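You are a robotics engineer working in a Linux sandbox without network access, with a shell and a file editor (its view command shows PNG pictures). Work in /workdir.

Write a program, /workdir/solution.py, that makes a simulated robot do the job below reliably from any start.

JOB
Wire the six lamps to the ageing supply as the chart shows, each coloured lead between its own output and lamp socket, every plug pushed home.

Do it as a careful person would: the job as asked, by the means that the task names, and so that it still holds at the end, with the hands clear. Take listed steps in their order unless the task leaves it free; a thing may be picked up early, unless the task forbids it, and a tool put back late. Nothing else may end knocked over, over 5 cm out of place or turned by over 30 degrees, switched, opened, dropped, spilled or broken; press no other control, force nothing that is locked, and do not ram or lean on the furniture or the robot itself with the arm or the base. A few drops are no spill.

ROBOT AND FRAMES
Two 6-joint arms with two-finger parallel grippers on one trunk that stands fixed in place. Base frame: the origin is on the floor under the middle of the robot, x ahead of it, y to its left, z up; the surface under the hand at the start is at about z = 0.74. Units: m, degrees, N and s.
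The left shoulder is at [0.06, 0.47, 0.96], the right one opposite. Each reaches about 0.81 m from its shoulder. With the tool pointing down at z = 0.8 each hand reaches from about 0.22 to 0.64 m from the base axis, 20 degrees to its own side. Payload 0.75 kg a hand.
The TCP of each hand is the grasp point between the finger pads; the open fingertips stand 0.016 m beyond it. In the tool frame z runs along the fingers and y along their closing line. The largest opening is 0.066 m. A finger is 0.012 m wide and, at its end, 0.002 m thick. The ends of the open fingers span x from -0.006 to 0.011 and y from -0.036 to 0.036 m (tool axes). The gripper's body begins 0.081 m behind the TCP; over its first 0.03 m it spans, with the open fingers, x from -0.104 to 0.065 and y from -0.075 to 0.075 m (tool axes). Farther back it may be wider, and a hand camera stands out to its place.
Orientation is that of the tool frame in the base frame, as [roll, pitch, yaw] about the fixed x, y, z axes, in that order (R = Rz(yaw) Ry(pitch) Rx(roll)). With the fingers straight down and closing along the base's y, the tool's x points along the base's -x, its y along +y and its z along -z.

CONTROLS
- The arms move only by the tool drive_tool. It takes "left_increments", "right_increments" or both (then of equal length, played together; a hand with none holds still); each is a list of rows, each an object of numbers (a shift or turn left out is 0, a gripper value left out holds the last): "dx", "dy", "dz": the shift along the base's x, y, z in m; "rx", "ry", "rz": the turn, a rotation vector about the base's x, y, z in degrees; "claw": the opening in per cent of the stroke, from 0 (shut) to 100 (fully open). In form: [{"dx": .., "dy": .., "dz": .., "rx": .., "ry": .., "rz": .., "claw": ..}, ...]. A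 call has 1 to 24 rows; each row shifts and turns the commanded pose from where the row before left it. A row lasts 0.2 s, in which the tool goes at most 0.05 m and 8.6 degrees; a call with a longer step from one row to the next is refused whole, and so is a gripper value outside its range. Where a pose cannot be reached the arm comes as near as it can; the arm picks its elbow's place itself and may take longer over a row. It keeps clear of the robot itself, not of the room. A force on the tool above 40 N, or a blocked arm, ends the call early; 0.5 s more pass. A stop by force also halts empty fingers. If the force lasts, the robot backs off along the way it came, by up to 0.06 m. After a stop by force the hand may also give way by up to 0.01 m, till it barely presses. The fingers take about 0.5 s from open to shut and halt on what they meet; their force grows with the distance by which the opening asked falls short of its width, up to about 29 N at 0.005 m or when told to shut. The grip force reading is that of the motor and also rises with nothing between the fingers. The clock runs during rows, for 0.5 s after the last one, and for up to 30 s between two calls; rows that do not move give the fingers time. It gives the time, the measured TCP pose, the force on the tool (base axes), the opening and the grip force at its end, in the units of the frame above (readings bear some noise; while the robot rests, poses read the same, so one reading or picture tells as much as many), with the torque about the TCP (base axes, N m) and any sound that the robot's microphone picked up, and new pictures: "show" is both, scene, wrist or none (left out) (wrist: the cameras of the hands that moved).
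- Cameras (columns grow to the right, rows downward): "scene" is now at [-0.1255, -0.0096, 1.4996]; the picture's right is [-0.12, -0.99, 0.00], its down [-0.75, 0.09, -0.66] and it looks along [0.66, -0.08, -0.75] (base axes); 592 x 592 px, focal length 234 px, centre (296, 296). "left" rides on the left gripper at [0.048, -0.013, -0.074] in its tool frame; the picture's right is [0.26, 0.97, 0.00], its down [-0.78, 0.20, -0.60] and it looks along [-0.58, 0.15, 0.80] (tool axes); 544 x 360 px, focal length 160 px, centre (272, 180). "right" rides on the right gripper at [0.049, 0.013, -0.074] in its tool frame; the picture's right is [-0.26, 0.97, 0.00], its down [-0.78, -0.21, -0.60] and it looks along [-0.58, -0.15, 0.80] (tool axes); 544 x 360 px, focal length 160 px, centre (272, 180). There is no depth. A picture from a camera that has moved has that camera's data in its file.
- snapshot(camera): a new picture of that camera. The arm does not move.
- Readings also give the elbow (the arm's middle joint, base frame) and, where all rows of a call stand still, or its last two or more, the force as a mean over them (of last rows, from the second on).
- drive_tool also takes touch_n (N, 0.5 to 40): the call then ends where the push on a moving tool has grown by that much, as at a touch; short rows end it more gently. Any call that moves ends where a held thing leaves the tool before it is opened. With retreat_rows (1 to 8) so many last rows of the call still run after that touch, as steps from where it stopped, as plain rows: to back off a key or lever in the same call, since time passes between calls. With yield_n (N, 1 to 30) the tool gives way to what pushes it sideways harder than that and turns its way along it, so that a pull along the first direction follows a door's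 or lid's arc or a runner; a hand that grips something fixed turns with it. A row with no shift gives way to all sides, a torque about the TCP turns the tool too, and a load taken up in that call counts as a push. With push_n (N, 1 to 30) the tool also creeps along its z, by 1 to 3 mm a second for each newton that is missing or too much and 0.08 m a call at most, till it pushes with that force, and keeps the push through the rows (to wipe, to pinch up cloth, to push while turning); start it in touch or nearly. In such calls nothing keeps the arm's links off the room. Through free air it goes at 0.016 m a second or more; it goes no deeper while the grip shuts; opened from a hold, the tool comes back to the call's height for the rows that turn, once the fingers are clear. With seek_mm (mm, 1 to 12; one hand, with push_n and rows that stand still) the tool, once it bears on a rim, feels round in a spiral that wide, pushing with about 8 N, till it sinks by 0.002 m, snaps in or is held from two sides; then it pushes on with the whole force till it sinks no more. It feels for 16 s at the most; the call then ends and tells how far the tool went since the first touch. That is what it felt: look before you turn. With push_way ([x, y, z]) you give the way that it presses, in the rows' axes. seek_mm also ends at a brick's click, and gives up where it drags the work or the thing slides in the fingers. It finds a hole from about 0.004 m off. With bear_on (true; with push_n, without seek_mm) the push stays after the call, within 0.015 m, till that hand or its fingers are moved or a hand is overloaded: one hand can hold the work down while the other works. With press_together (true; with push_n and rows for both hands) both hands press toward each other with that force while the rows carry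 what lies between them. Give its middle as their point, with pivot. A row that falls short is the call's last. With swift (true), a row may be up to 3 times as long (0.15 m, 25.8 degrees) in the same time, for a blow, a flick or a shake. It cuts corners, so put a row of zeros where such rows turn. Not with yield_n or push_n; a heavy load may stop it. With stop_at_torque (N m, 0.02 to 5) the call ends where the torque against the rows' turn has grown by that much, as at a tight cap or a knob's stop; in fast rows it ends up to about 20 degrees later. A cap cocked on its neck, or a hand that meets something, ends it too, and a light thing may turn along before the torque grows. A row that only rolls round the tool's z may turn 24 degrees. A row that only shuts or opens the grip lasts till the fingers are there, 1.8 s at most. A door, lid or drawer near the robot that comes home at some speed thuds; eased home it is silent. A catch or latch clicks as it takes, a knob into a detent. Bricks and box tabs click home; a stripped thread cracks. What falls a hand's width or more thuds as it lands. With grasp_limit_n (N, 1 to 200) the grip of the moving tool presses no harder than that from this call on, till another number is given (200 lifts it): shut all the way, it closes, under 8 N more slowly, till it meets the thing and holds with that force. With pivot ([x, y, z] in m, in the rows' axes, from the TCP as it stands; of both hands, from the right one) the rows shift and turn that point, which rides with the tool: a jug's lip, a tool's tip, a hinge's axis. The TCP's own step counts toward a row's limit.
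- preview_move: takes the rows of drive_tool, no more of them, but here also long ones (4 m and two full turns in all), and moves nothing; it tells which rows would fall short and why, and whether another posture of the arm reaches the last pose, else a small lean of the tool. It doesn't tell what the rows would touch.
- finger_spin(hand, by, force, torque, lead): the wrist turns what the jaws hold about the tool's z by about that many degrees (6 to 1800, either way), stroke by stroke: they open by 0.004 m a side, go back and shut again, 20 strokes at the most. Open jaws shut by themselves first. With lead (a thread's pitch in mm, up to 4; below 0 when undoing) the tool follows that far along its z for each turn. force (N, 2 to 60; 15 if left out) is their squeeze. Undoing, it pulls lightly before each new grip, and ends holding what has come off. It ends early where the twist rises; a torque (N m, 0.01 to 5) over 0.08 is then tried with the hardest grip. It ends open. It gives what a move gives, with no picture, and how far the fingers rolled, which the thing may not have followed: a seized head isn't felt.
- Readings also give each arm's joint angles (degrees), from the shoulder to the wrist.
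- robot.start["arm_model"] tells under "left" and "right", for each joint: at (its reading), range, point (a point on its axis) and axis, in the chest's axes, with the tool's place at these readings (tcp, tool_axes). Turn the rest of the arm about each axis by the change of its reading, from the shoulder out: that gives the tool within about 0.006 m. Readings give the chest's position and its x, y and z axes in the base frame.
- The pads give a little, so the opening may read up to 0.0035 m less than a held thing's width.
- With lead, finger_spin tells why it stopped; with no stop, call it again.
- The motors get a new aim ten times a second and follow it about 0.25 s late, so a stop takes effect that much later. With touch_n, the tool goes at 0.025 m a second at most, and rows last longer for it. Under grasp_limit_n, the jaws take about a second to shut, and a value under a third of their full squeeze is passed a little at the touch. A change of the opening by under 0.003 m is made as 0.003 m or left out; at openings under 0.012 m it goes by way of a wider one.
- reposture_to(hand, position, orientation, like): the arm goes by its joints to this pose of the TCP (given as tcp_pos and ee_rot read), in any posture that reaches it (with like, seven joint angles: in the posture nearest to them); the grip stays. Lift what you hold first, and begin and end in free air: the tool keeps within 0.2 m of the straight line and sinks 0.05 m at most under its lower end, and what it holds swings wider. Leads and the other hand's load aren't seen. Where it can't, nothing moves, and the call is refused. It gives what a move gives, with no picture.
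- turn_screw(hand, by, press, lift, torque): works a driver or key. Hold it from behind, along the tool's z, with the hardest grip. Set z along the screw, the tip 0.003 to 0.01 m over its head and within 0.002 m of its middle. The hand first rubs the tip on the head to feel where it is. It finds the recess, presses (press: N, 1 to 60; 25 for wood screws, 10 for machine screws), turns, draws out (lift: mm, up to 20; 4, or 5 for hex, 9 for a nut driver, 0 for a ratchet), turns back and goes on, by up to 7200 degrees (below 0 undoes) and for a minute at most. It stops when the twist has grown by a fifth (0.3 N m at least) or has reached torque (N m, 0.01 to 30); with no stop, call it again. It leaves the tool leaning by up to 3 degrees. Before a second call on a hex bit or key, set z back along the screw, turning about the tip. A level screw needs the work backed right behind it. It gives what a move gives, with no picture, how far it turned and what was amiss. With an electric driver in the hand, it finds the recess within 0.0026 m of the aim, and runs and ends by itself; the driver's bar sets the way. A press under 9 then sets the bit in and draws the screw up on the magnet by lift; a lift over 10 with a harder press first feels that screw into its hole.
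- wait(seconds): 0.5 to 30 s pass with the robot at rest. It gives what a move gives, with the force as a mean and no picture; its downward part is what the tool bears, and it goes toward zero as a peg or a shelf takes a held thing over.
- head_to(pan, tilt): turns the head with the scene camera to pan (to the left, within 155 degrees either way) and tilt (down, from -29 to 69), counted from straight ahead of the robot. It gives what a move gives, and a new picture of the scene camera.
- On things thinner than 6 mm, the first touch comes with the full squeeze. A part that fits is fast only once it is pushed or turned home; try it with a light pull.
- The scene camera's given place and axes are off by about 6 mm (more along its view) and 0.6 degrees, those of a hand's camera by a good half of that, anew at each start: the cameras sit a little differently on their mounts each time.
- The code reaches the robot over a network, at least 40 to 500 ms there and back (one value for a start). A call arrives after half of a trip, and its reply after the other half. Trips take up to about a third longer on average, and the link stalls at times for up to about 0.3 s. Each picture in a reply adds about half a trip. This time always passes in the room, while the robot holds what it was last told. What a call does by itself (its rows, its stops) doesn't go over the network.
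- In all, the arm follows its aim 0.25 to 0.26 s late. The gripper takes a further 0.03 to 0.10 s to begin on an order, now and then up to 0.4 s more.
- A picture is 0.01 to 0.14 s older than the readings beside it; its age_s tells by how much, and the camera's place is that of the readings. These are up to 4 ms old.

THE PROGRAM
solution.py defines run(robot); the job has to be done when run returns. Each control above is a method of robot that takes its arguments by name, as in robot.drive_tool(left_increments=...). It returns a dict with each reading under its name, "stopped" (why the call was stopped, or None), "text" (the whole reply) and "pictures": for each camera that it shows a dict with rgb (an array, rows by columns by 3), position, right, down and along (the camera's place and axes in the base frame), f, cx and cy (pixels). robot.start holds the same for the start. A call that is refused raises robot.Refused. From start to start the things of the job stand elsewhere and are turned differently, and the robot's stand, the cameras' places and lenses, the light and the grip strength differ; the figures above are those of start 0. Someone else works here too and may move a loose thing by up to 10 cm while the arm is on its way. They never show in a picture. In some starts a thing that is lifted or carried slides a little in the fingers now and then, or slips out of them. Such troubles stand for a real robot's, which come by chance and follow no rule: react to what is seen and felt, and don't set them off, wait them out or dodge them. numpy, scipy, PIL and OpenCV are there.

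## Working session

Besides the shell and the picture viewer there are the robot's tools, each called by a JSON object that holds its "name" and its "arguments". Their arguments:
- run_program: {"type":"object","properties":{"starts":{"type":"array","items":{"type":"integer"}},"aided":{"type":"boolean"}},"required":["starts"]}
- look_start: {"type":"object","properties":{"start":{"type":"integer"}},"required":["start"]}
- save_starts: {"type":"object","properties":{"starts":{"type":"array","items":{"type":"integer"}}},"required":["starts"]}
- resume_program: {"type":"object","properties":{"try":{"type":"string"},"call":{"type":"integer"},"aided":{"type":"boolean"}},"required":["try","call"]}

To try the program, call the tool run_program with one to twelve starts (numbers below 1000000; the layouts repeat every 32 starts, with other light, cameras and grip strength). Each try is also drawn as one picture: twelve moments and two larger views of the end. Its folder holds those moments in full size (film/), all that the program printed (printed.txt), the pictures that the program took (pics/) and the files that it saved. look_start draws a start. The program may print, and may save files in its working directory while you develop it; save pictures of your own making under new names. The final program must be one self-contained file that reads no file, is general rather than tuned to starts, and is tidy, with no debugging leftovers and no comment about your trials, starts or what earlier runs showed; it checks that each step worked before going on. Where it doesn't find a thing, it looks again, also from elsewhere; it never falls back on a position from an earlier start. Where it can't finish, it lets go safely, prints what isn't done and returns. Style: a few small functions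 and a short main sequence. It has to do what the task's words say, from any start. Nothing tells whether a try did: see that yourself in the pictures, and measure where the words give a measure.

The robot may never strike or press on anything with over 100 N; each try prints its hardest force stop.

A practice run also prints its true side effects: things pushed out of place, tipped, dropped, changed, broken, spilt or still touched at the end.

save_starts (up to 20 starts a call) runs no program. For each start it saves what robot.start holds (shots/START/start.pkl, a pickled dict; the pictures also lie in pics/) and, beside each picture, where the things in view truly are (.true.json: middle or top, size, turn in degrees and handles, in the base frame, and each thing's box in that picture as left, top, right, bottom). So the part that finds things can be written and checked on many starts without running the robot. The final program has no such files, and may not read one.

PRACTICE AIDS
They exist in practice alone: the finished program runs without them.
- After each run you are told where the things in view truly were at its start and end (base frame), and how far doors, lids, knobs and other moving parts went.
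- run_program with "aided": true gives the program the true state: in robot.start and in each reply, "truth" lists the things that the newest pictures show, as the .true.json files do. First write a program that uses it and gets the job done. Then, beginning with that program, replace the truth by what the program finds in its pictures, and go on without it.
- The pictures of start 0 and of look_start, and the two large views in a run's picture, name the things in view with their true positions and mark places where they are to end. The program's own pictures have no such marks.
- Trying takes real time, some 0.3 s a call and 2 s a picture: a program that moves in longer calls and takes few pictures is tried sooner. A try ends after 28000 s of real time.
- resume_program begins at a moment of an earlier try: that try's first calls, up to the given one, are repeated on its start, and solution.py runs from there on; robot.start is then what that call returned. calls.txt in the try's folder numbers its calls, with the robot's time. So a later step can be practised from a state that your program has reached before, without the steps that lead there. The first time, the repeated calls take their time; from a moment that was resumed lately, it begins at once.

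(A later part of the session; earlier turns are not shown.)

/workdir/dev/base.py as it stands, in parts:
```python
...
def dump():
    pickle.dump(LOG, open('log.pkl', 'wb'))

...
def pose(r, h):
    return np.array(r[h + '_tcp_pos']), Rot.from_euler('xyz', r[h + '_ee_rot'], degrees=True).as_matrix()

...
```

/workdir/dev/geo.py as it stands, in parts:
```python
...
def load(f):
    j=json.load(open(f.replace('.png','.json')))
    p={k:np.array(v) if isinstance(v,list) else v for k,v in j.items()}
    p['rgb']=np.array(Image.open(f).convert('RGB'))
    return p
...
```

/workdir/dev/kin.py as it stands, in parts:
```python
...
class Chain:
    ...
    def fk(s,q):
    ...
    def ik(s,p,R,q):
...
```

View /tmp/m.png

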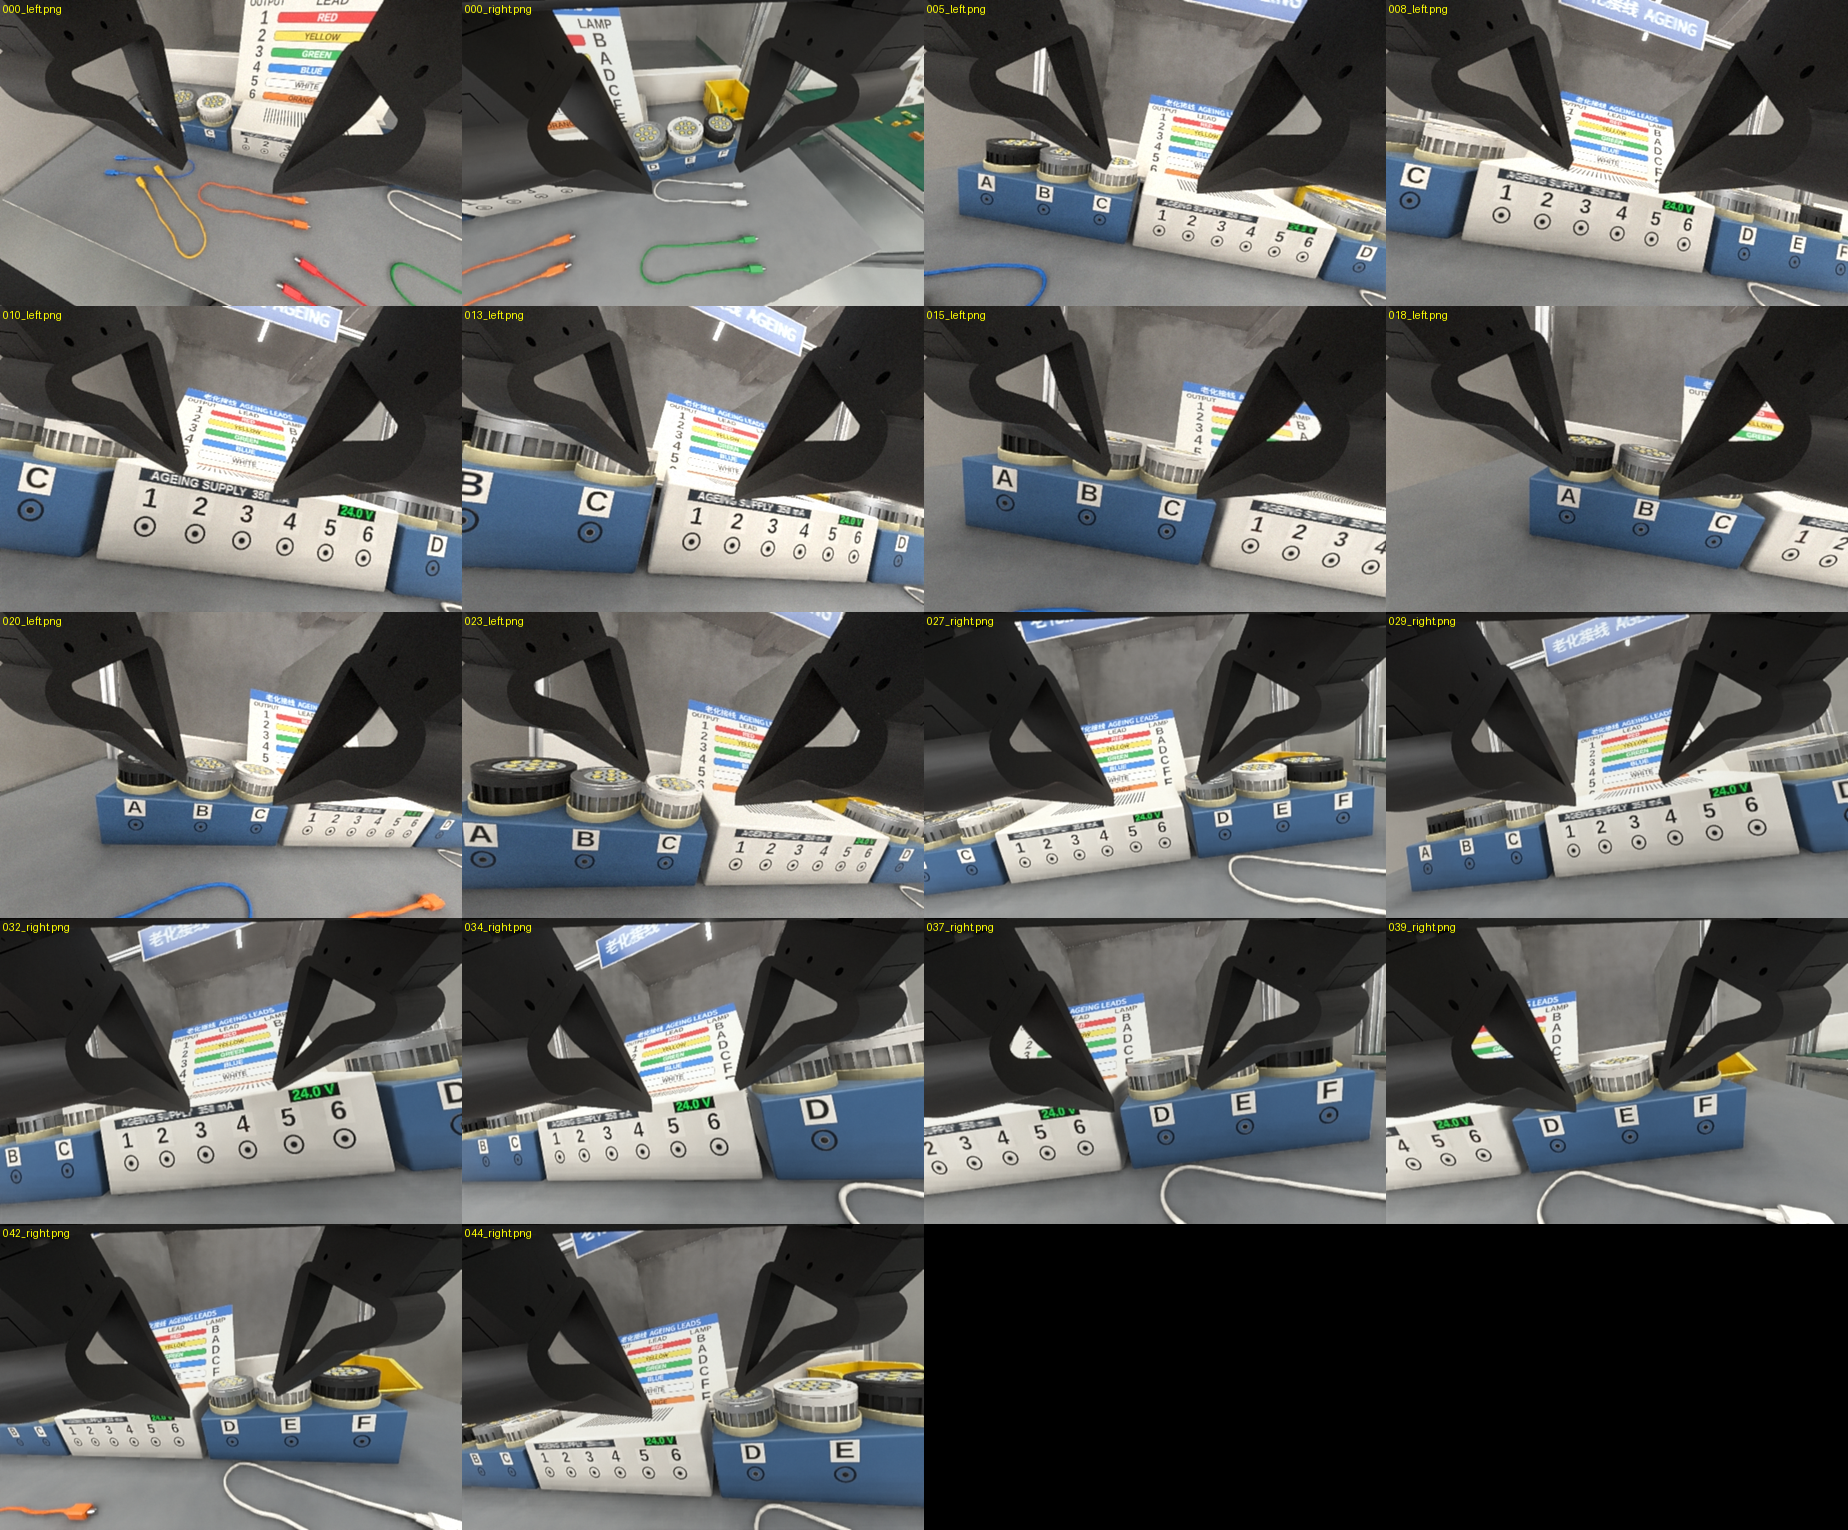

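```bash
cd /workdir; cat > dev/an2.py <<'EOF'
import sys; sys.path.insert(0,'dev')
from kin import *; from base import *
np.set_printoptions(precision=2,suppress=True,linewidth=170)
L=pickle.load(open('runs/006_start0/log.pkl','rb'))
c=Chain(L[0][1],'left')
k=0
for tag,r in L[2:]:
    if tag not in ('base',) and tag[:1]!='j': continue
    qr=np.radians(np.array(r['left_joint angles'])[J])
    qc,_=c.ik(*r['cmd'],qr); qm,_=c.ik(*pose(r,'left'),qr)
    if tag=='base': q0=qc; continue
    k+=1
    if k%3==0 and (k<=48 or 96<k<=156):
        p,R=pose(r,'left'); Jm=c.fk(qm)[2]
        tau=Jm.T@np.r_[r['left_contact_force'],r['left_wrist_torque']]
        print(tag,k,r['clock'],np.degrees(qc-q0)[int(tag[1])].round(2),'qerr',np.degrees(qm-qc),'p',(p-r['cmd'][0])*1000,'rot',Rot.from_matrix(R@r['cmd'][1].T).as_rotvec(degrees=True),'tau',tau)
EOF
python3 dev/an2.py
```

```text
j0 3 65.0 0.7 qerr [-0.23 -1.12  1.17  0.06 -0.45 -0.24] p [-1.46  3.36  4.2 ] rot [-0.27 -0.1  -0.13] tau [-0.95  0.28  2.65  0.21  1.44  0.03]
j0 6 68.1 0.85 qerr [-0.35 -1.03  1.01  0.86 -0.39 -1.08] p [-1.61  3.2   3.6 ] rot [-0.36  0.31 -0.22] tau [-0.22 -0.24  2.09  0.1   1.43 -0.08]
j0 9 71.2 1.0 qerr [-0.45 -0.99  0.98  0.74 -0.52 -0.93] p [-0.65  3.53  3.5 ] rot [-0.45  0.21 -0.11] tau [-0.25 -0.52 -0.07 -0.09  0.21 -0.01]
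j0 12 74.3 1.15 qerr [-0.26 -0.99  1.04  0.15 -0.57 -0.39] p [-0.9   2.76  3.7 ] rot [-0.36 -0.09 -0.22] tau [-0.27 -1.05 -0.3  -0.05  0.29  0.05]
j0 15 78.4 -0.7 qerr [-0.08 -0.95  1.03  0.33 -0.61 -0.86] p [-2.28  1.19  3.3 ] rot [-0.27 -0.   -0.73] tau [-0.11 -0.34 -0.04 -0.12  0.12 -0.06]
j0 18 81.5 -0.85 qerr [-0.25 -0.89  1.05  0.65 -0.67 -0.84] p [-2.    2.13  2.5 ] rot [-0.46  0.19 -0.36] tau [ 0.75 -0.79 -1.13 -0.14 -0.36 -0.09]
j0 21 84.5 -1.0 qerr [-0.14 -0.92  1.21  0.36 -0.79 -0.69] p [-2.73  1.87  2.2 ] rot [-0.36  0.09 -0.57] tau [ 0.15 -0.89 -0.09  0.14  0.19  0.11]
j0 24 87.6 -1.15 qerr [-0.07 -0.87  1.11  0.42 -0.78 -0.83] p [-2.84  1.01  2.2 ] rot [-0.36  0.09 -0.72] tau [-0.03 -0.04  1.    0.15  0.49  0.04]
j0 27 93.7 1.2 qerr [-0.52 -0.84  1.32  0.15 -0.86 -0.45] p [-0.71  5.2   1.1 ] rot [-0.27  0.11 -0.13] tau [ 0.08 -1.05 -1.28 -0.01 -0.49  0.11]
j0 30 99.8 2.1 qerr [-0.49 -0.81  1.35  0.42 -0.82 -0.63] p [-1.5   5.14  0.5 ] rot [-0.26  0.31 -0.13] tau [-0.45  0.63  1.27 -0.01  0.43 -0.09]
j0 33 105.8 3.0 qerr [-0.55 -0.85  1.56  0.1  -0.95 -0.19] p [-1.2   6.29  0.1 ] rot [-0.26  0.21  0.07] tau [ 0.1  -0.3  -1.2  -0.02 -0.49  0.08]
j0 36 112.0 3.9 qerr [-0.55 -0.9   1.63  0.11 -1.01 -0.28] p [-1.3   6.36  0.2 ] rot [-0.26  0.22 -0.03] tau [-0.37 -0.54 -1.6  -0.15 -0.51  0.12]
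j0 39 118.1 -1.2 qerr [-0.22 -0.91  1.91 -0.3  -1.2  -0.1 ] p [-4.02  4.85 -0.7 ] rot [-0.09  0.1  -0.54] tau [ 0.25 -0.1  -0.94 -0.13 -0.42 -0.03]
j0 42 124.1 -2.1 qerr [-0.45 -0.95  1.91 -0.04 -1.21 -0.55] p [-3.16  6.13 -0.5 ] rot [-0.1   0.2  -0.54] tau [ 0.39  0.52 -0.01 -0.01 -0.11 -0.07]
j0 45 130.2 -3.0 qerr [-0.72 -1.02  1.95  0.21 -1.26 -1.01] p [-2.3   7.73 -0.3 ] rot [-0.11  0.3  -0.54] tau [ 0.81 -0.07 -1.79 -0.21 -1.02 -0.09]
j0 48 136.3 -3.9 qerr [-0.59 -1.    1.89  0.37 -1.12 -1.04] p [-3.25  6.76 -0.3 ] rot [-0.12  0.39 -0.54] tau [-0.78  1.    1.41 -0.02  0.55 -0.04]
j2 99 216.2 1.6 qerr [-0.85 -1.67  0.33  0.99 -0.31 -2.13] p [ 5.1   2.3  12.34] rot [-0.87 -0.52 -0.57] tau [-0.01 -1.43 -0.69  0.02 -0.13  0.09]
j2 102 219.3 1.75 qerr [-0.87 -1.61  0.2   1.03 -0.26 -2.17] p [ 5.6   2.08 12.37] rot [-0.88 -0.53 -0.53] tau [-0.49 -0.98 -0.04 -0.01  0.22  0.07]
j2 105 222.4 1.9 qerr [-0.85 -1.53  0.07  1.26 -0.02 -2.49] p [ 5.2   2.07 11.99] rot [-0.72 -0.33 -0.61] tau [ 0.21 -1.58 -1.15 -0.14 -0.27 -0.02]
j2 108 225.5 2.05 qerr [-0.84 -1.53  0.06  1.25  0.   -2.44] p [ 5.21  1.96 12.02] rot [-0.73 -0.34 -0.56] tau [ 0.1  -1.67 -2.01 -0.29 -0.76 -0.03]
j2 111 229.7 -1.6 qerr [-0.86 -1.42  0.3   1.84  0.36 -2.8 ] p [2.56 4.54 9.57] rot [-0.3   0.32 -0.39] tau [ 0.   -0.48  1.15  0.24  0.94  0.07]
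j2 114 232.8 -1.75 qerr [-0.83 -1.38  0.4   1.68  0.33 -2.65] p [2.19 4.92 8.78] rot [-0.19  0.32 -0.39] tau [-0.89  0.27  2.29  0.11  1.33 -0.  ]
j2 117 235.9 -1.9 qerr [-0.84 -1.35  0.4   1.76  0.44 -2.76] p [1.92 5.3  8.4 ] rot [-0.08  0.43 -0.39] tau [-0.74  0.68  2.43  0.13  1.28 -0.02]
j2 120 239.0 -2.05 qerr [-0.83 -1.31  0.32  1.83  0.42 -2.78] p [2.05 4.88 8.4 ] rot [-0.16  0.43 -0.38] tau [-0.89  0.67  2.77  0.05  1.45 -0.09]
j2 123 245.1 2.1 qerr [-0.83 -1.26 -0.25  1.39  0.3  -2.44] p [ 5.44  1.82 10.96] rot [-0.58 -0.18 -0.38] tau [ 0.48 -0.46 -1.56 -0.22 -0.87 -0.09]
j2 126 251.2 3.0 qerr [-0.86 -1.22 -0.57  1.76  0.89 -2.71] p [ 5.6   2.1  11.44] rot [-0.38  0.08 -0.12] tau [-0.3  -0.1   0.44  0.05  0.13  0.03]
j2 129 257.2 3.9 qerr [-0.83 -1.25 -0.94  1.88  1.03 -3.1 ] p [ 6.9   0.34 13.13] rot [-0.46 -0.06 -0.39] tau [ 0.38 -0.65 -1.38 -0.15 -0.8  -0.05]
j2 132 263.3 4.8 qerr [-0.84 -1.19 -1.12  1.73  1.33 -2.79] p [ 7.55  0.53 13.32] rot [-0.35 -0.11 -0.08] tau [ 0.12 -0.8  -1.35 -0.16 -0.55  0.  ]
j2 135 269.4 -2.1 qerr [-0.79 -0.83 -1.1   2.5   1.71 -3.46] p [ 4.43  2.61 10.24] rot [ 0.15  0.67 -0.15] tau [-0.91  0.74  3.08  0.13  1.57 -0.06]
j2 138 275.5 -3.0 qerr [-0.85 -0.79 -0.91  2.31  1.41 -3.4 ] p [4.56 3.33 9.24] rot [ 0.17  0.59 -0.26] tau [-0.16  0.6   1.66  0.12  0.96 -0.02]
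j2 141 281.6 -3.9 qerr [-0.78 -0.8  -1.    2.47  1.47 -3.7 ] p [4.24 2.61 9.74] rot [ 0.2   0.61 -0.48] tau [-0.26  1.45  2.85  0.25  1.17 -0.05]
j2 144 287.6 -4.8 qerr [-0.79 -0.78 -0.39  2.18  1.04 -2.95] p [2.67 4.33 6.76] rot [ 0.14  0.72 -0.16] tau [-0.49  1.14  2.17  0.17  1.04 -0.03]
j4 147 291.7 1.6 qerr [-0.79 -0.83 -0.7   1.97  0.63 -2.94] p [4.81 1.02 8.9 ] rot [-0.44  0.31 -0.41] tau [ 0.51  0.3  -1.81  0.   -1.39  0.06]
j4 150 294.8 1.75 qerr [-0.75 -0.85 -0.45  1.84  0.51 -2.73] p [3.89 1.63 7.97] rot [-0.38  0.35 -0.38] tau [ 0.84  0.67 -1.    0.15 -1.09  0.06]
j4 153 297.9 1.9 qerr [-0.74 -0.84 -0.55  1.85  0.99 -2.76] p [3.57 2.55 8.14] rot [-0.05  0.5  -0.24] tau [ 0.17  0.67 -0.12  0.16 -0.5   0.08]
j4 156 300.9 2.05 qerr [-0.75 -0.87 -0.56  1.88  0.86 -2.81] p [3.85 2.16 8.5 ] rot [-0.18  0.44 -0.29] tau [ 0.57  0.59 -0.91  0.12 -0.89  0.06]
```

```bash
cd /workdir; cat > dev/panel.py <<'EOF'
import numpy as np, cv2
from scipy.spatial.transform import Rotation as Rot
from scipy.ndimage import map_coordinates, gaussian_filter1d

class Cam:
    def __init__(s,p,R=None,t=None):
        s.rgb=p['rgb']; s.f=p['f']; s.c=np.array([p['cx'],p['cy']])
        s.R=Rot.from_matrix(np.array([p['right'],p['down'],p['along']]).T).as_matrix() if R is None else R
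        s.t=np.array(p['position']) if t is None else t
    def proj(s,P,x=np.zeros(6)):
        R=Rot.from_rotvec(x[3:6]).as_matrix()@s.R
        Q=(P-s.t-x[:3])@R
        return s.c+s.f*Q[...,:2]/np.maximum(Q[...,2:],1e-3)
    def move(s,x):
        s.R=Rot.from_rotvec(x[3:6]).as_matrix()@s.R; s.t=s.t+x[:3]

G0=dict(zs=36,l0=228,l1=321.5,l2=415,zl=36,rr=9.5,sw=165,ri=180,ro=460,rt=88,lz=67,lh=14,lw=14,b0=140,b1=-30,bz0=85,bz1=99,d0=-83,d1=-130,dz0=85,dz1=99,rx=0,lx=0,bx=0,rb=0)
def model(g):
    """rows: x,y,z, ny,nz (towards the brighter side), kind (0 step red, 1 ridge blue)"""
    S=[]
    def line(a,b,n,x=0,k=None):
        for t in (np.arange(k)+.5)/k: S.append((x,a[0]+(b[0]-a[0])*t,a[1]+(b[1]-a[1])*t,*n,0))
    def box(y0,y1,z0,z1,sg,x,k):
        line((y0+3,z0),(y1-3,z0),(0,sg),x,k);line((y0+3,z1),(y1-3,z1),(0,-sg),x,k)
        line((y0,z0+3),(y0,z1-3),(sg,0),x,4);line((y1,z0+3),(y1,z1-3),(-sg,0),x,4)
    def ring(y,z,x):
        for a in np.arange(20)*np.pi/10: S.append((x,y+g['rr']*np.cos(a),z+g['rr']*np.sin(a),np.cos(a),np.sin(a),1))
    for y in (125,75,25,-25,-75,-125): ring(y,g['zs'],0)
    line((-g['sw']+5,0),(g['sw']-5,0),(0,1),0,40)
    box(g['b1'],g['b0'],g['bz0'],g['bz1'],-1,g['bx'],24); box(g['d1'],g['d0'],g['dz0'],g['dz1'],-1,g['bx'],6)
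    for s in (1,-1):
        line((s*g['sw'],8),(s*g['sw'],80),(-s,0),0,8)
        line((s*g['ri']+5*s,g['rb']),(s*g['ro']-5*s,g['rb']),(0,-1),g['rx'],32)
        line((s*g['ro'],8),(s*g['ro'],80),(s,0),g['rx'],8)
        for l in ('l0','l1','l2'):
            y=s*g[l]; ring(y,g['zl'],g['rx'])
            box(y-g['lw'],y+g['lw'],g['lz']-g['lh'],g['lz']+g['lh'],1,g['lx'],4)
    S=np.array(S,float)
    return S[:,:3]/1000,np.c_[0*S[:,0],S[:,3:5]],S[:,5].astype(int)

def normals(cam,P,N):
    uv=cam.proj(P); T=np.cross(N,[1,0,0])
    t=cam.proj(P+T*1e-4)-uv; t/=np.linalg.norm(t,axis=1,keepdims=True)+1e-12
    n=np.c_[-t[:,1],t[:,0]]; n*=np.sign((n*(cam.proj(P+N*1e-4)-uv)).sum(1))[:,None]
    return uv,n
def profiles(img,uv,n,s):
    t=np.c_[-n[:,1],n[:,0]]
    out=0
    for a in (-.8,0,.8):
        q=(uv[:,None]+n[:,None]*s[None,:,None]+a*t[:,None]-0.5).astype('f4')
        out=out+cv2.remap(img,q[...,0],q[...,1],cv2.INTER_CUBIC,borderValue=np.nan)/3
    return out
def search(cam,P,N,K,reach):
    uv,n=normals(cam,P,N)
    s=np.arange(-reach-3,reach+3.01,.25)
    pr=np.nan_to_num(profiles(cam.rgb.astype('f4'),uv,n,s),nan=0)
    step=gaussian_filter1d(pr[...,0],2.5,axis=1,order=1)*4
    ridge=gaussian_filter1d(pr[...,2],3.5,axis=1,order=2)*16*1.5
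    resp=np.where(K[:,None]==0,step,ridge)[:,12:-12]; s=s[12:-12]
    i=np.clip((resp*np.exp(-.5*(s/reach)**2)).argmax(1),1,len(s)-2); r=np.arange(len(P))
    for _ in range(3):
        i=np.clip(i+(resp[r,i+1]>resp[r,i])-1*(resp[r,i-1]>resp[r,i]),1,len(s)-2)
    a,b,c=resp[r,i-1],resp[r,i],resp[r,i+1]
    off=s[i]+.125*np.clip((a-c)/np.minimum(a-2*b+c,-1e-6),-1,1)
    h,w=cam.rgb.shape[:2]
    ok=(b>np.where(K==0,6,5))&(b>=a)&(b>=c)&(uv>5).all(1)&(uv<[w-5,h-5]).all(1)
    return uv+n*off[:,None],n,ok
def coarse(cam,P,N,K,span=30):
    g=cv2.GaussianBlur(cam.rgb.astype('f4'),(0,0),1.3)
    gx,gy=cv2.Sobel(g[...,0],-1,1,0)/8,cv2.Sobel(g[...,0],-1,0,1)/8
    dark=cv2.GaussianBlur(g[...,2],(0,0),3)-g[...,2]
    best=(-1e9,)
    d=np.arange(-span,span+1,1.5); du,dv=[a.ravel() for a in np.meshgrid(d,d)]
    for roll in np.radians([-4.5,-3,-1.5,0,1.5,3,4.5]):
      for dz in (-.012,0,.012):
        x=np.r_[cam.R[:,2]*dz,cam.R[:,2]*roll]
        c=Cam.__new__(Cam); c.__dict__=dict(cam.__dict__); c.move(x)
        uv,n=normals(c,P,N); m=(uv>0).all(1)&(uv<[544,360]).all(1); uv=uv[m];n=n[m]
        k=1+((uv-c.c)/c.f)**2
        U=(uv[:,0]+du[:,None]*k[:,0]-.5).astype('f4');V=(uv[:,1]+dv[:,None]*k[:,1]-.5).astype('f4')
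        rm=lambda im:cv2.remap(im,U,V,cv2.INTER_LINEAR)
        sc=np.where(K[m]==0,np.clip((rm(gx)*n[:,0]+rm(gy)*n[:,1])/8,-1,1),np.clip(rm(dark)/6,-1,1)).sum(1)
        i=sc.argmax()
        if sc[i]>best[0]: best=(sc[i],c,du[i],dv[i])
    _,c,a,b=best
    c.move(np.r_[0,0,0,c.R@np.array([b,-a,0])/c.f]); return c,best[0]
def refine(cam,P,N,K,sched=(6,5,4,3,2,2,1.5)):
    for reach in sched:
        q,n,ok=search(cam,P,N,K,reach)
        x=np.zeros(6)
        f=lambda x:((cam.proj(P[ok],x)-q[ok])*n[ok]).sum(1)
        Jm=np.array([(f(e*1e-5)-f(x))/1e-5 for e in np.eye(6)]).T; r0=f(x)
        for it in range(8):
            r=r0+Jm@x; w=1/(1+(r/(reach/4))**2)**2
            x=-np.linalg.solve(Jm.T@(Jm*w[:,None])+np.diag(1/np.array([.01]*3+[.05]*3)**2),Jm.T@(w*r0))
        cam.move(x)
    r=((cam.proj(P)-q)*n).sum(1); ok&=np.abs(r)<.8
    return q,n,ok,r
def draw(cam,P,ok,sc=3):
    im=cv2.resize(cam.rgb,None,fx=sc,fy=sc,interpolation=cv2.INTER_CUBIC)
    for (u,v),o in zip(cam.proj(P),ok):
        if abs(u)<1e4 and abs(v)<1e4: cv2.circle(im,(int(u*sc*16-8),int(v*sc*16-8)),24,(0,255,0) if o else (255,0,0),-1,cv2.LINE_AA,4)
    return im[::-1,::-1]
EOF
cat > dev/cal1.py <<'EOF'
import sys; sys.path.insert(0,'dev')
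from panel import *; import pickle
from PIL import Image
from scipy.optimize import least_squares
np.set_printoptions(precision=2,suppress=True,linewidth=170)
L=pickle.load(open('runs/006_start0/log.pkl','rb'))
pics=[(r['h'],r['pictures'][r['h']],r) for t,r in L if t=='cal' and r['pictures']]
O=np.array([.543,-.039,.74]); g=dict(G0)
P,N,K=model(g); cams=[]
for h,p,r in pics:
    c,s=coarse(Cam(p),P+O,N,K); q,n,ok,res=refine(c,P+O,N,K); cams.append(c)
keys=list(g)
for rnd in range(4):
    P,N,K=model(g); M=[]
    for c in cams:
        refine(c,P+O,N,K,(3,2)); M.append(search(c,P+O,N,K,3 if rnd<2 else 1.5))
    def f(z):
        P,_,_=model(dict(zip(keys,z[:len(keys)]))); X=z[len(keys):].reshape(-1,6)/1000
        return np.concatenate([((c.proj(P[ok]+O,x)-q[ok])*n[ok]).sum(1) for c,x,(q,n,ok) in zip(cams,X,M)])
    z=np.r_[[g[k] for k in keys],np.zeros(6*len(cams))]
    r0=f(z); Jm=np.array([(f(z+e*1e-3)-r0)/1e-3 for e in np.eye(len(z))]).T; x=0*z
    for it in range(20):
        r=r0+Jm@x; w=1/(1+(r/(1 if rnd<2 else .3))**2); x=-np.linalg.solve(Jm.T@(Jm*w[:,None])+1e-4*np.eye(len(z)),Jm.T@(w*r0))
    z+=x; g=dict(zip(keys,z[:len(keys)]))
    for c,x in zip(cams,z[len(keys):].reshape(-1,6)/1000): c.move(x)
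    print(np.median(np.abs(f(np.r_[z[:len(keys)],np.zeros(6*len(cams))]))))
print({k:round(float(v),2) for k,v in g.items()})
P,N,K=model(g)
ims=[]
for c,(h,p,r) in zip(cams,pics):
    q,n,ok,res=refine(c,P+O,N,K,(2,1.5)); c0=Cam(p)
    print(h,ok.sum(),res[ok].std().round(2),(c.t-c0.t)*1000,Rot.from_matrix(c.R@c0.R.T).as_rotvec(degrees=True),r[h+'_joint angles'])
    ims.append(draw(c,P+O,ok)[400:])
Image.fromarray(np.vstack([ims[2],ims[12]])).save('/tmp/a.png')
pickle.dump((g,cams,pics),open('/tmp/cal1.pkl','wb'))
EOF
python3 dev/cal1.py
```

```text
0.4304980048675988
0.2997109525285877
0.11698948574346521
0.10382234876544107
{'zs': 36.93, 'l0': 226.19, 'l1': 320.52, 'l2': 414.96, 'zl': 36.75, 'rr': 9.3, 'sw': 165.38, 'ri': 180.0, 'ro': 462.1, 'rt': 88.0, 'lz': 65.89, 'lh': 13.33, 'lw': 13.4, 'b0': 139.54, 'b1': -29.54, 'bz0': 81.83, 'bz1': 94.67, 'd0': -81.9, 'd1': -129.26, 'dz0': 81.42, 'dz1': 94.57, 'rx': 0.12, 'lx': -0.36, 'bx': -0.51, 'rb': -1.14}
left 437 0.15 [ 6.69  6.82 -2.69] [-0.3  -0.99  1.09] [56.6, 17.5, 0.0, 105.7, -56.9, 36.8, 87.3]
left 170 0.34 [-2.11 -5.29 -7.22] [ 0.15 -3.05  3.86] [64.3, 43.2, 0.0, 75.2, -67.7, 41.4, 94.3]
left 310 0.17 [ 6.32  5.92 -2.71] [-0.71 -1.1   0.74] [57.4, 41.9, 0.0, 82.4, -74.7, 34.6, 98.8]
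left 117 0.3 [-11.54  -5.57 -14.94] [ 0.07 -6.82  4.42] [48.5, 28.5, 0.0, 107.4, -105.3, 23.2, 123.5]
left 308 0.15 [ 6.65  6.44 -2.51] [-0.25 -0.71  0.83] [39.6, 19.5, 0.0, 115.8, -78.5, 20.1, 99.4]
left 226 0.13 [ 5.57  7.28 -3.08] [0.06 0.28 0.87] [23.2, 9.8, 0.0, 125.5, -51.7, 9.6, 61.5]
left 437 0.18 [ 4.4   7.26 -3.46] [0.29 0.52 0.91] [32.1, 2.8, 0.0, 125.3, -26.3, 15.2, 34.7]
left 423 0.16 [ 5.43  6.68 -3.03] [0.13 0.15 0.98] [40.2, 12.6, 0.0, 113.1, -49.6, 17.0, 62.8]
right 163 0.38 [-0.62 -3.34 -7.15] [ 1.94 -3.32  5.63] [48.7, 7.7, 0.0, 121.1, -65.4, 29.2, 91.4]
right 130 0.37 [-16.64  -1.45  -5.89] [ 1.9  -4.44  7.33] [60.0, 31.9, 0.0, 97.2, -82.1, 35.4, 109.4]
right 104 0.31 [-8.79  1.42 -0.7 ] [ 1.77 -2.23  8.37] [51.8, 31.9, 0.0, 102.0, -93.5, 29.5, 116.9]
right 66 0.4 [-22.05  -5.89 -28.63] [ -1.64 -12.09   5.44] [39.8, 21.6, 0.0, 121.1, -133.1, 21.9, 146.4]
right 53 0.34 [-6.64  5.61 -4.69] [-2.73 -3.62  8.51] [28.9, 13.9, 0.0, 126.2, -102.9, 13.4, 116.5]
right 52 0.34 [15.6   9.23  5.14] [-2.78  3.84  7.42] [13.1, 7.7, 0.0, 131.0, -88.1, 1.9, 90.3]
right 487 0.18 [-1.77 18.22 -1.9 ] [-1.34 -0.9   1.23] [22.2, -2.1, 0.0, 133.0, -7.2, 9.0, 8.8]
right 81 0.35 [-16.68   5.26 -19.09] [-0.78 -7.85  5.72] [32.7, 7.2, 0.0, 123.1, -63.7, 9.7, 72.5]
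```

View /tmp/a.png

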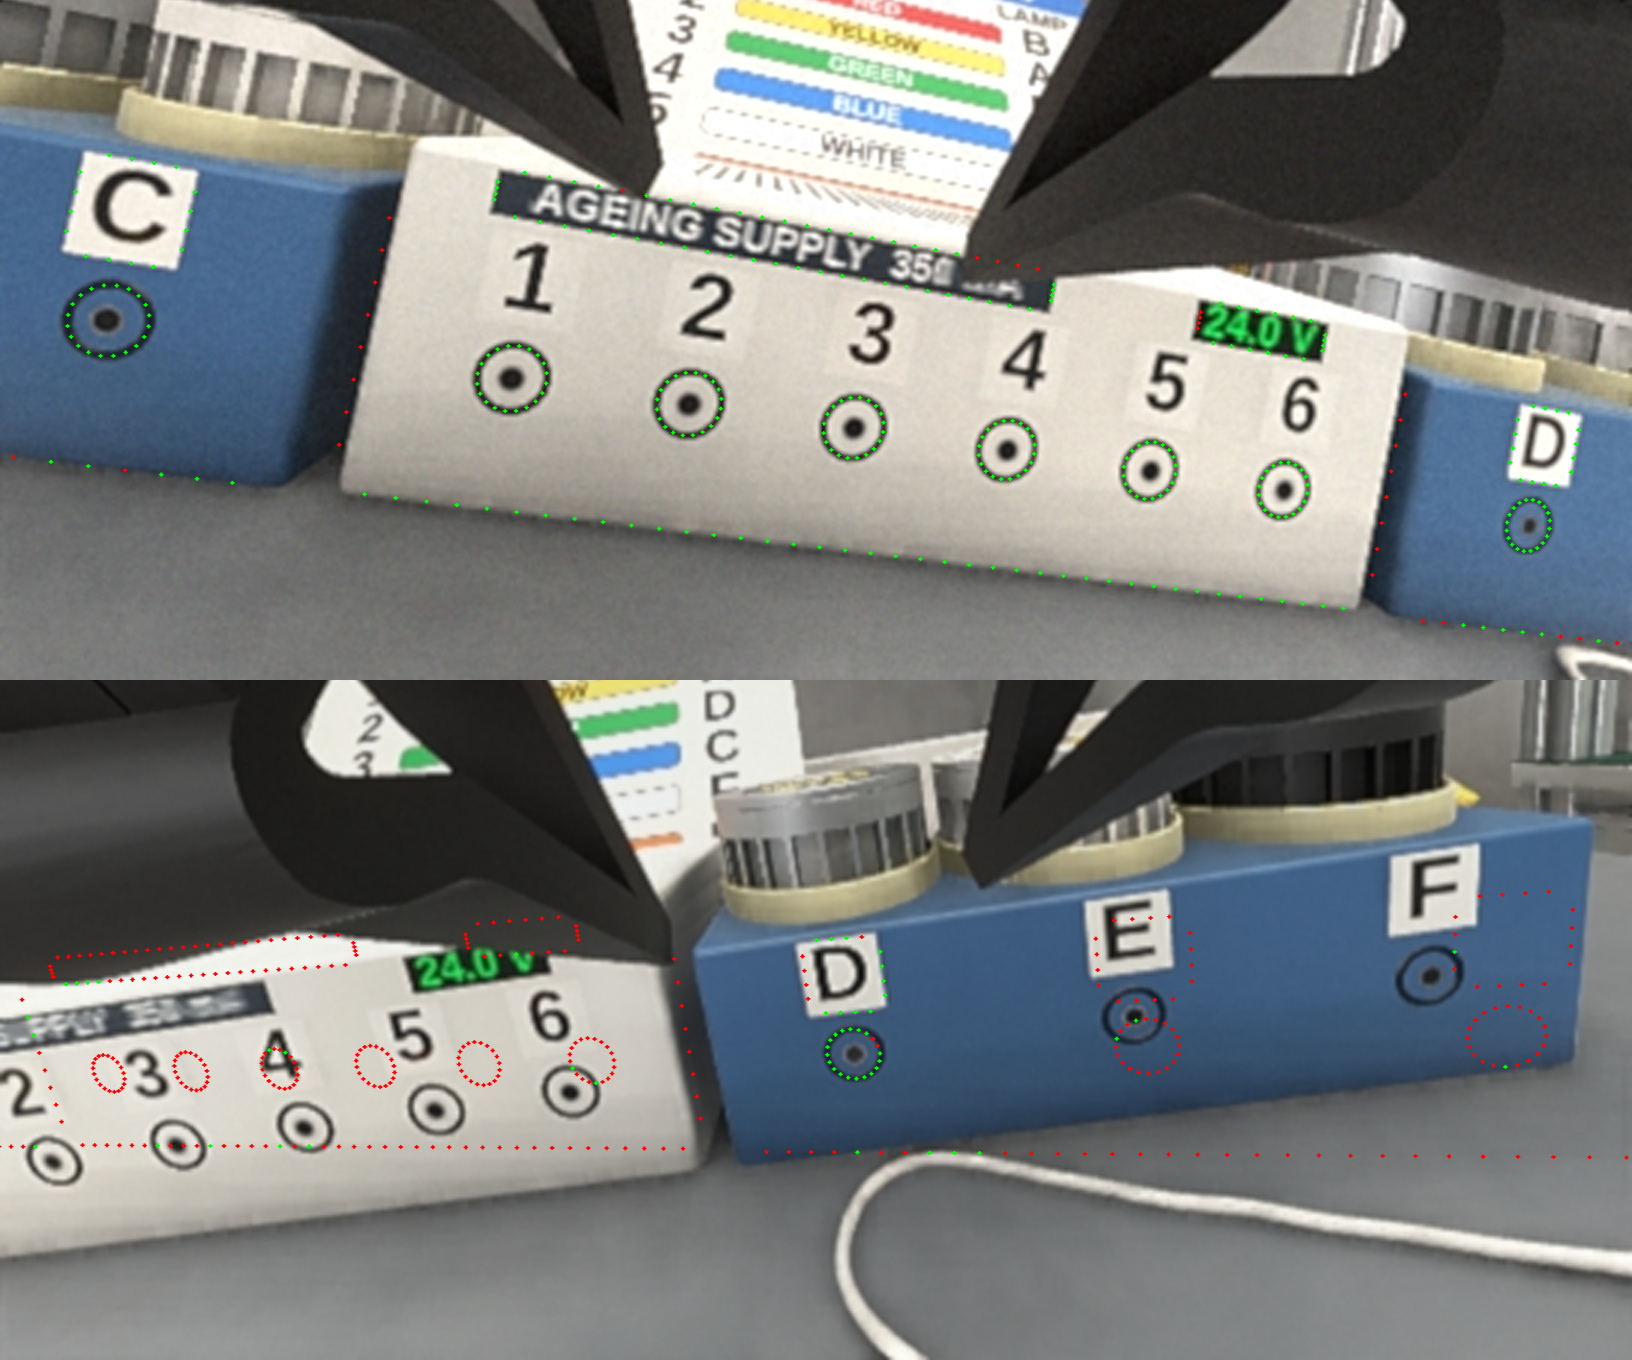

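```bash
cd /workdir; cat >> dev/panel.py <<'EOF'

SY=np.array([125,75,25,-25,-75,-125,415,320.5,226,-226,-320.5,-415])/1000
def rings(cam,O):
    yy,zz=np.meshgrid(np.arange(-.52,.52,.001),np.arange(-.03,.11,.001))
    G=np.stack([0*yy,yy,zz],-1)+O
    uv=(cam.proj(G)-.5).astype('f4')
    im=cv2.remap(cam.rgb,uv[...,0],uv[...,1],cv2.INTER_CUBIC).astype('f4')
    rr=np.hypot(*np.mgrid[-13:14,-13:14])
    sc=0
    for r in (8.3,9.3,10.4):
        T=-np.maximum(np.exp(-.5*((rr-r)/1.4)**2),1.3*np.exp(-.5*(rr/2.4)**2)).astype('f4')
        sc=np.maximum(sc,cv2.matchTemplate(im[...,2],T,cv2.TM_CCOEFF_NORMED))
    pk=np.argwhere((sc>.55)&(sc==cv2.dilate(sc,np.ones((21,21)))))+13
    col=cv2.blur(im,(21,21))[pk[:,0],pk[:,1]]
    return cam.proj(G[pk[:,0],pk[:,1]]),col[:,2]>1.35*col[:,0]
def coarse2(cam,O):
    uv,blue=rings(cam,O)
    S=np.c_[0*SY,SY,0*SY+.037]+O
    u0=cam.proj(S); Jm=np.stack([(cam.proj(S,e*1e-5)-u0)/1e-5 for e in np.eye(6)],-1)
    W=np.diag(1/np.array([.015]*3+[.05]*3)**2)
    pairs=[(i,a) for i in range(len(uv)) for a in range(12) if blue[i]==(a>5) and np.linalg.norm(uv[i]-u0[a])<70]
    def solve(ps):
        A=np.vstack([Jm[a] for i,a in ps]); b=np.concatenate([uv[i]-u0[a] for i,a in ps])
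        return np.linalg.solve(A.T@A+W,A.T@b)
    best=(-1e9,np.zeros(6))
    for k,p in enumerate(pairs):
        for q in pairs[:k]:
            if p[0]==q[0] or p[1]==q[1]: continue
            ps=[p,q]
            for tol in (12,6,4):
                x=solve(ps); u=u0+Jm@x
                ps=[(i,a) for i,a in pairs if np.linalg.norm(uv[i]-u[a])<tol] or ps
            s=len(ps)-.1*x@W@x
            if s>best[0]: best=(s,x)
    cam.move(best[1]); return cam,(best[0],len(uv))
EOF
sed -i 's/c,s=coarse(Cam(p),P+O,N,K);/c,s=coarse2(Cam(p),O); print(s,end=" ");/' dev/cal1.py
sed -i "s/^G0=.*/G0={'zs': 36.93, 'l0': 226.19, 'l1': 320.52, 'l2': 414.96, 'zl': 36.75, 'rr': 9.3, 'sw': 164.4, 'ri': 180.0, 'ro': 462.1, 'rt': 88.0, 'lz': 65.89, 'lh': 13.33, 'lw': 13.4, 'b0': 139.54, 'b1': -29.54, 'bz0': 81.83, 'bz1': 94.67, 'd0': -81.9, 'd1': -129.26, 'dz0': 81.42, 'dz1': 94.57, 'rx': 0.12, 'lx': -0.36, 'bx': -0.51, 'rb': -0.5}/" dev/panel.py
python3 dev/cal1.py
```

```text
(np.float64(9.924971011334787), 16) (np.float64(9.946584086552338), 15) (np.float64(7.951200549915727), 12) (np.float64(7.9698246563596165), 14) (np.float64(6.939127129143521), 10) (np.float64(4.947509407665064), 7) (np.float64(9.971596955436183), 17) (np.float64(9.962315180320118), 17) (np.float64(9.757509819156374), 13) (np.float64(8.769217663919527), 10) (np.float64(7.730683835629941), 9) (np.float64(8.710206267434227), 10) (np.float64(7.753012034155399), 10) (np.float64(5.771196986126582), 6) (np.float64(10.807800258025908), 12) (np.float64(9.807104744480194), 12) 0.08301041170003341
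0.08329055498112037
0.06996317586411613
0.06872444804745559
{'zs': 37.0, 'l0': 226.09, 'l1': 320.23, 'l2': 414.4, 'zl': 36.83, 'rr': 9.3, 'sw': 163.17, 'ri': 180.0, 'ro': 461.22, 'rt': 88.0, 'lz': 65.93, 'lh': 13.34, 'lw': 13.36, 'b0': 139.6, 'b1': -29.5, 'bz0': 81.85, 'bz1': 94.5, 'd0': -80.64, 'd1': -129.45, 'dz0': 81.5, 'dz1': 94.73, 'rx': 0.04, 'lx': -0.37, 'bx': -0.41, 'rb': -1.18}
left 437 0.12 [ 7.23  6.94 -2.33] [-0.33 -0.86  1.07] [56.6, 17.5, 0.0, 105.7, -56.9, 36.8, 87.3]
left 414 0.14 [ 6.34  6.12 -2.39] [-0.79 -1.02  0.84] [64.3, 43.2, 0.0, 75.2, -67.7, 41.4, 94.3]
left 331 0.17 [ 6.5   5.96 -2.42] [-0.72 -0.99  0.73] [57.4, 41.9, 0.0, 82.4, -74.7, 34.6, 98.8]
left 349 0.14 [ 6.46  5.11 -1.58] [-0.87 -0.63  0.35] [48.5, 28.5, 0.0, 107.4, -105.3, 23.2, 123.5]
left 304 0.11 [ 7.18  6.39 -2.25] [-0.28 -0.55  0.8 ] [39.6, 19.5, 0.0, 115.8, -78.5, 20.1, 99.4]
left 225 0.12 [ 6.23  6.9  -2.88] [0.05 0.46 0.86] [23.2, 9.8, 0.0, 125.5, -51.7, 9.6, 61.5]
left 434 0.15 [ 5.3   7.18 -3.27] [0.25 0.7  0.87] [32.1, 2.8, 0.0, 125.3, -26.3, 15.2, 34.7]
left 422 0.14 [ 5.98  6.72 -2.94] [0.1  0.27 0.95] [40.2, 12.6, 0.0, 113.1, -49.6, 17.0, 62.8]
right 447 0.11 [-0.39 20.49 -0.6 ] [-0.56 -1.92  1.19] [48.7, 7.7, 0.0, 121.1, -65.4, 29.2, 91.4]
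right 409 0.14 [-3.46 21.6  -0.49] [ 0.15 -2.04  1.46] [60.0, 31.9, 0.0, 97.2, -82.1, 35.4, 109.4]
right 358 0.14 [-3.23 22.2  -0.97] [-0.07 -1.84  1.64] [51.8, 31.9, 0.0, 102.0, -93.5, 29.5, 116.9]
right 386 0.16 [-3.48 22.14 -1.75] [-0.09 -1.29  1.97] [39.8, 21.6, 0.0, 121.1, -133.1, 21.9, 146.4]
right 326 0.12 [-0.74 21.43 -0.91] [-0.75 -1.17  1.59] [28.9, 13.9, 0.0, 126.2, -102.9, 13.4, 116.5]
right 257 0.1 [-0.32 20.16 -1.58] [-1.15 -0.61  1.5 ] [13.1, 7.7, 0.0, 131.0, -88.1, 1.9, 90.3]
right 480 0.15 [-0.96 18.24 -1.66] [-1.31 -0.74  1.26] [22.2, -2.1, 0.0, 133.0, -7.2, 9.0, 8.8]
right 435 0.14 [-1.48 19.62 -1.31] [-0.98 -1.14  1.25] [32.7, 7.2, 0.0, 123.1, -63.7, 9.7, 72.5]
```

```bash
cd /workdir; sed -i "s/^G0=.*/G0={'zs': 37.0, 'l0': 226.09, 'l1': 320.23, 'l2': 414.4, 'zl': 36.85, 'rr': 9.3, 'sw': 163.17, 'ri': 180.0, 'ro': 461.22, 'rt': 88.0, 'lz': 65.93, 'lh': 13.34, 'lw': 13.36, 'b0': 139.6, 'b1': -29.5, 'bz0': 81.85, 'bz1': 94.5, 'd0': -80.64, 'd1': -129.45, 'dz0': 81.5, 'dz1': 94.73, 'rx': 0.0, 'lx': -0.37, 'bx': -0.41, 'rb': -1.18}/" dev/panel.py
cat > dev/an3.py <<'EOF'
import sys; sys.path.insert(0,'dev')
from panel import *; from kin import *; from base import *
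np.set_printoptions(precision=2,suppress=True,linewidth=170)
L=pickle.load(open('runs/005_start0/log.pkl','rb'))
ch=Chain(L[0][1],'left')
O=np.array([.543,-.039,.74]); P,N,K=model(G0)
for tag,r in L[1:]:
    if not r['pictures']: continue
    p=r['pictures']['left']; c0=Cam(p); c,s=coarse2(Cam(p),O); q,n,ok,res=refine(c,P+O,N,K)
    tp,tR=pose(r,'left'); dR=c.R@c0.R.T; tp1=c.t+dR@(tp-c0.t)
    qr=np.radians(np.array(r['left_joint angles'])[J]); qm,_=ch.ik(tp,tR,qr); qt,_=ch.ik(tp1,dR@tR,qr)
    print(tag,ok.sum(),(tp1-tp)*1000,Rot.from_matrix(dR).as_rotvec(degrees=True),np.degrees(qt-qm),np.degrees(qm))
EOF
python3 dev/an3.py
```

```text
j0 96 [ 4.46  0.64 -5.86] [ 0.47 -3.1   1.33] [ 0.69  1.02  0.45 -5.77 -0.98  6.36] [ 50.91  40.28  83.4  -27.93  43.14  68.4 ]
j0 97 [ 7.79 -6.65 -3.19] [ 0.48 -0.93  1.33] [ 0.28  2.33 -3.54 -1.21  1.81  1.7 ] [ 52.16  40.34  83.18 -27.95  43.17  68.24]
j0 91 [ 5.19 -7.21 -5.19] [ 0.55 -2.54  1.44] [ 1.05  2.17 -2.19 -4.23  0.74  5.03] [ 51.4   40.37  83.16 -28.1   43.15  68.38]
j0 93 [ -1.21  -4.82 -12.  ] [ 0.77 -7.88  1.94] [  3.09   1.71   2.53 -15.39  -2.31  17.2 ] [ 50.29  40.44  83.05 -27.76  42.89  68.02]
j0 95 [ 0.45 -4.66 -9.93] [ 0.76 -6.56  1.92] [  2.55   1.67   1.54 -12.51  -1.67  14.12] [ 50.2   40.49  83.04 -28.02  43.    68.42]
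j1 83 [ 5.11 -5.14 -5.74] [ 0.53 -3.2   1.36] [ 1.09  1.82 -1.15 -5.49 -0.13  6.25] [ 50.22  41.11  83.11 -27.76  43.25  68.1 ]
j1 73 [ 7.77  0.54 -2.65] [ 0.56 -0.79  1.23] [-0.25  1.37 -1.85 -1.28  1.01  1.45] [ 50.22  42.    83.17 -28.    42.81  68.39]
j1 66 [  3.38  -3.59 -10.82] [ 0.55 -6.25  1.37] [  2.     1.79   1.31 -11.64  -2.24  12.73] [ 50.24  42.    83.24 -27.93  43.1   68.38]
j1 49 [ 0.3  -0.63 -2.78] [ 0.48 -1.08 -0.28] [ 0.41  0.39  0.23 -2.07 -0.45  1.66] [ 50.21  41.88  83.28 -27.97  43.04  68.36]
j1 92 [ 2.03 -2.55 -9.  ] [ 0.55 -5.5   1.5 ] [  1.86   1.37   1.46 -10.52  -1.92  11.64] [ 50.24  40.74  83.3  -28.05  42.73  68.19]
j2 70 [ 3.91 -6.84 -7.51] [ 0.97 -4.15  2.08] [ 1.77  2.32 -1.37 -7.42  0.41  8.87] [ 50.22  40.73  84.01 -27.82  42.71  68.04]
j2 125 [ 7.47 10.95 -3.22] [ 0.56 -1.14  1.35] [-0.91  0.09  0.97 -2.48 -0.68  2.37] [ 50.21  40.74  84.78 -27.92  43.13  68.25]
j2 78 [ 6.93 -1.45 -3.7 ] [ 0.59 -1.48  1.38] [ 0.19  1.57 -1.75 -2.5   0.77  2.95] [ 50.18  40.68  83.99 -27.78  43.03  67.86]
j2 89 [ 2.06 -5.25 -9.53] [ 0.53 -5.83  1.42] [  2.13   1.7    1.04 -10.8   -1.88  11.97] [ 50.18  40.73  83.25 -27.84  43.27  68.05]
j2 101 [  0.19  -2.98 -10.72] [ 0.8  -6.86  1.96] [  2.55   1.56   2.09 -13.37  -1.94  15.02] [ 50.23  40.76  83.11 -28.2   42.72  68.5 ]
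j3 89 [ 2.26 -5.01 -9.07] [ 0.6  -5.46  1.54] [  2.02   1.7    0.75 -10.16  -1.59  11.34] [ 50.19  40.82  83.18 -27.2   42.93  68.32]
j3 141 [ 7.53 10.66 -3.28] [ 0.63 -0.8   1.43] [-0.95  0.18  0.65 -1.92 -0.36  1.85] [ 50.16  40.76  83.38 -25.05  43.    68.26]
j3 80 [ 5.52 -4.25 -5.4 ] [ 0.57 -2.63  1.4 ] [ 0.85  1.77 -1.36 -4.58  0.12  5.29] [ 50.2   40.71  83.48 -26.68  42.78  68.38]
j3 84 [ 4.6  -5.71 -6.35] [ 0.52 -3.42  1.33] [ 1.24  1.86 -1.   -6.01 -0.31  6.81] [ 50.2   40.78  83.36 -27.59  42.83  68.21]
j3 93 [  0.73  -4.16 -11.16] [ 0.48 -7.1   1.42] [  2.52   1.57   2.29 -13.72  -2.65  15.06] [ 50.16  40.75  83.39 -28.42  42.9   68.33]
j4 84 [ 6.44  0.28 -3.95] [ 0.53 -1.74  1.31] [ 0.15  1.26 -0.98 -2.99  0.2   3.38] [ 50.15  40.77  83.31 -28.01  44.2   68.36]
j4 128 [ 7.63 10.77 -3.13] [ 0.58 -1.14  1.39] [-0.91  0.13  0.87 -2.34 -0.59  2.25] [ 50.15  40.76  83.34 -28.03  45.3   68.46]
j4 133 [ 7.47 10.76 -2.94] [ 0.58 -0.96  1.4 ] [-0.93  0.12  0.79 -2.08 -0.46  2.  ] [ 50.16  40.79  83.08 -27.79  44.73  68.32]
j4 90 [ 2.41 -6.34 -8.84] [ 0.53 -5.34  1.45] [ 2.04  1.85  0.39 -9.74 -1.39 10.91] [ 50.21  40.78  83.11 -28.03  43.21  68.63]
j4 96 [  0.9   -2.19 -10.35] [ 0.57 -6.64  1.57] [  2.27   1.33   2.37 -12.98  -2.48  14.28] [ 50.24  40.78  83.27 -28.19  42.66  68.47]
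j5 86 [ 1.77 -5.26 -9.87] [ 0.48 -6.15  1.38] [  2.23   1.69   1.3  -11.66  -2.07  12.84] [ 50.22  40.75  83.41 -28.12  42.61  69.34]
j5 85 [ 7.68  0.68 -2.83] [ 0.52 -0.66  1.3 ] [-0.29  1.38 -1.85 -1.1   1.02  1.35] [ 50.24  40.77  83.28 -28.07  43.24  71.02]
j5 87 [ 3.9  -6.37 -6.78] [ 0.51 -3.93  1.6 ] [ 1.52  1.92 -0.82 -6.97 -0.38  8.1 ] [ 50.23  40.81  83.11 -28.05  42.89  69.58]
j5 87 [ 4.4  -5.18 -6.33] [ 0.52 -3.57  1.42] [ 1.27  1.79 -0.78 -6.33 -0.38  7.19] [ 50.24  40.81  83.12 -28.05  42.88  68.96]
j5 95 [ 1.55 -2.26 -9.82] [ 0.53 -6.17  1.48] [  2.06   1.33   2.03 -11.91  -2.36  13.1 ] [ 50.22  40.75  83.45 -28.08  42.75  67.69]
```

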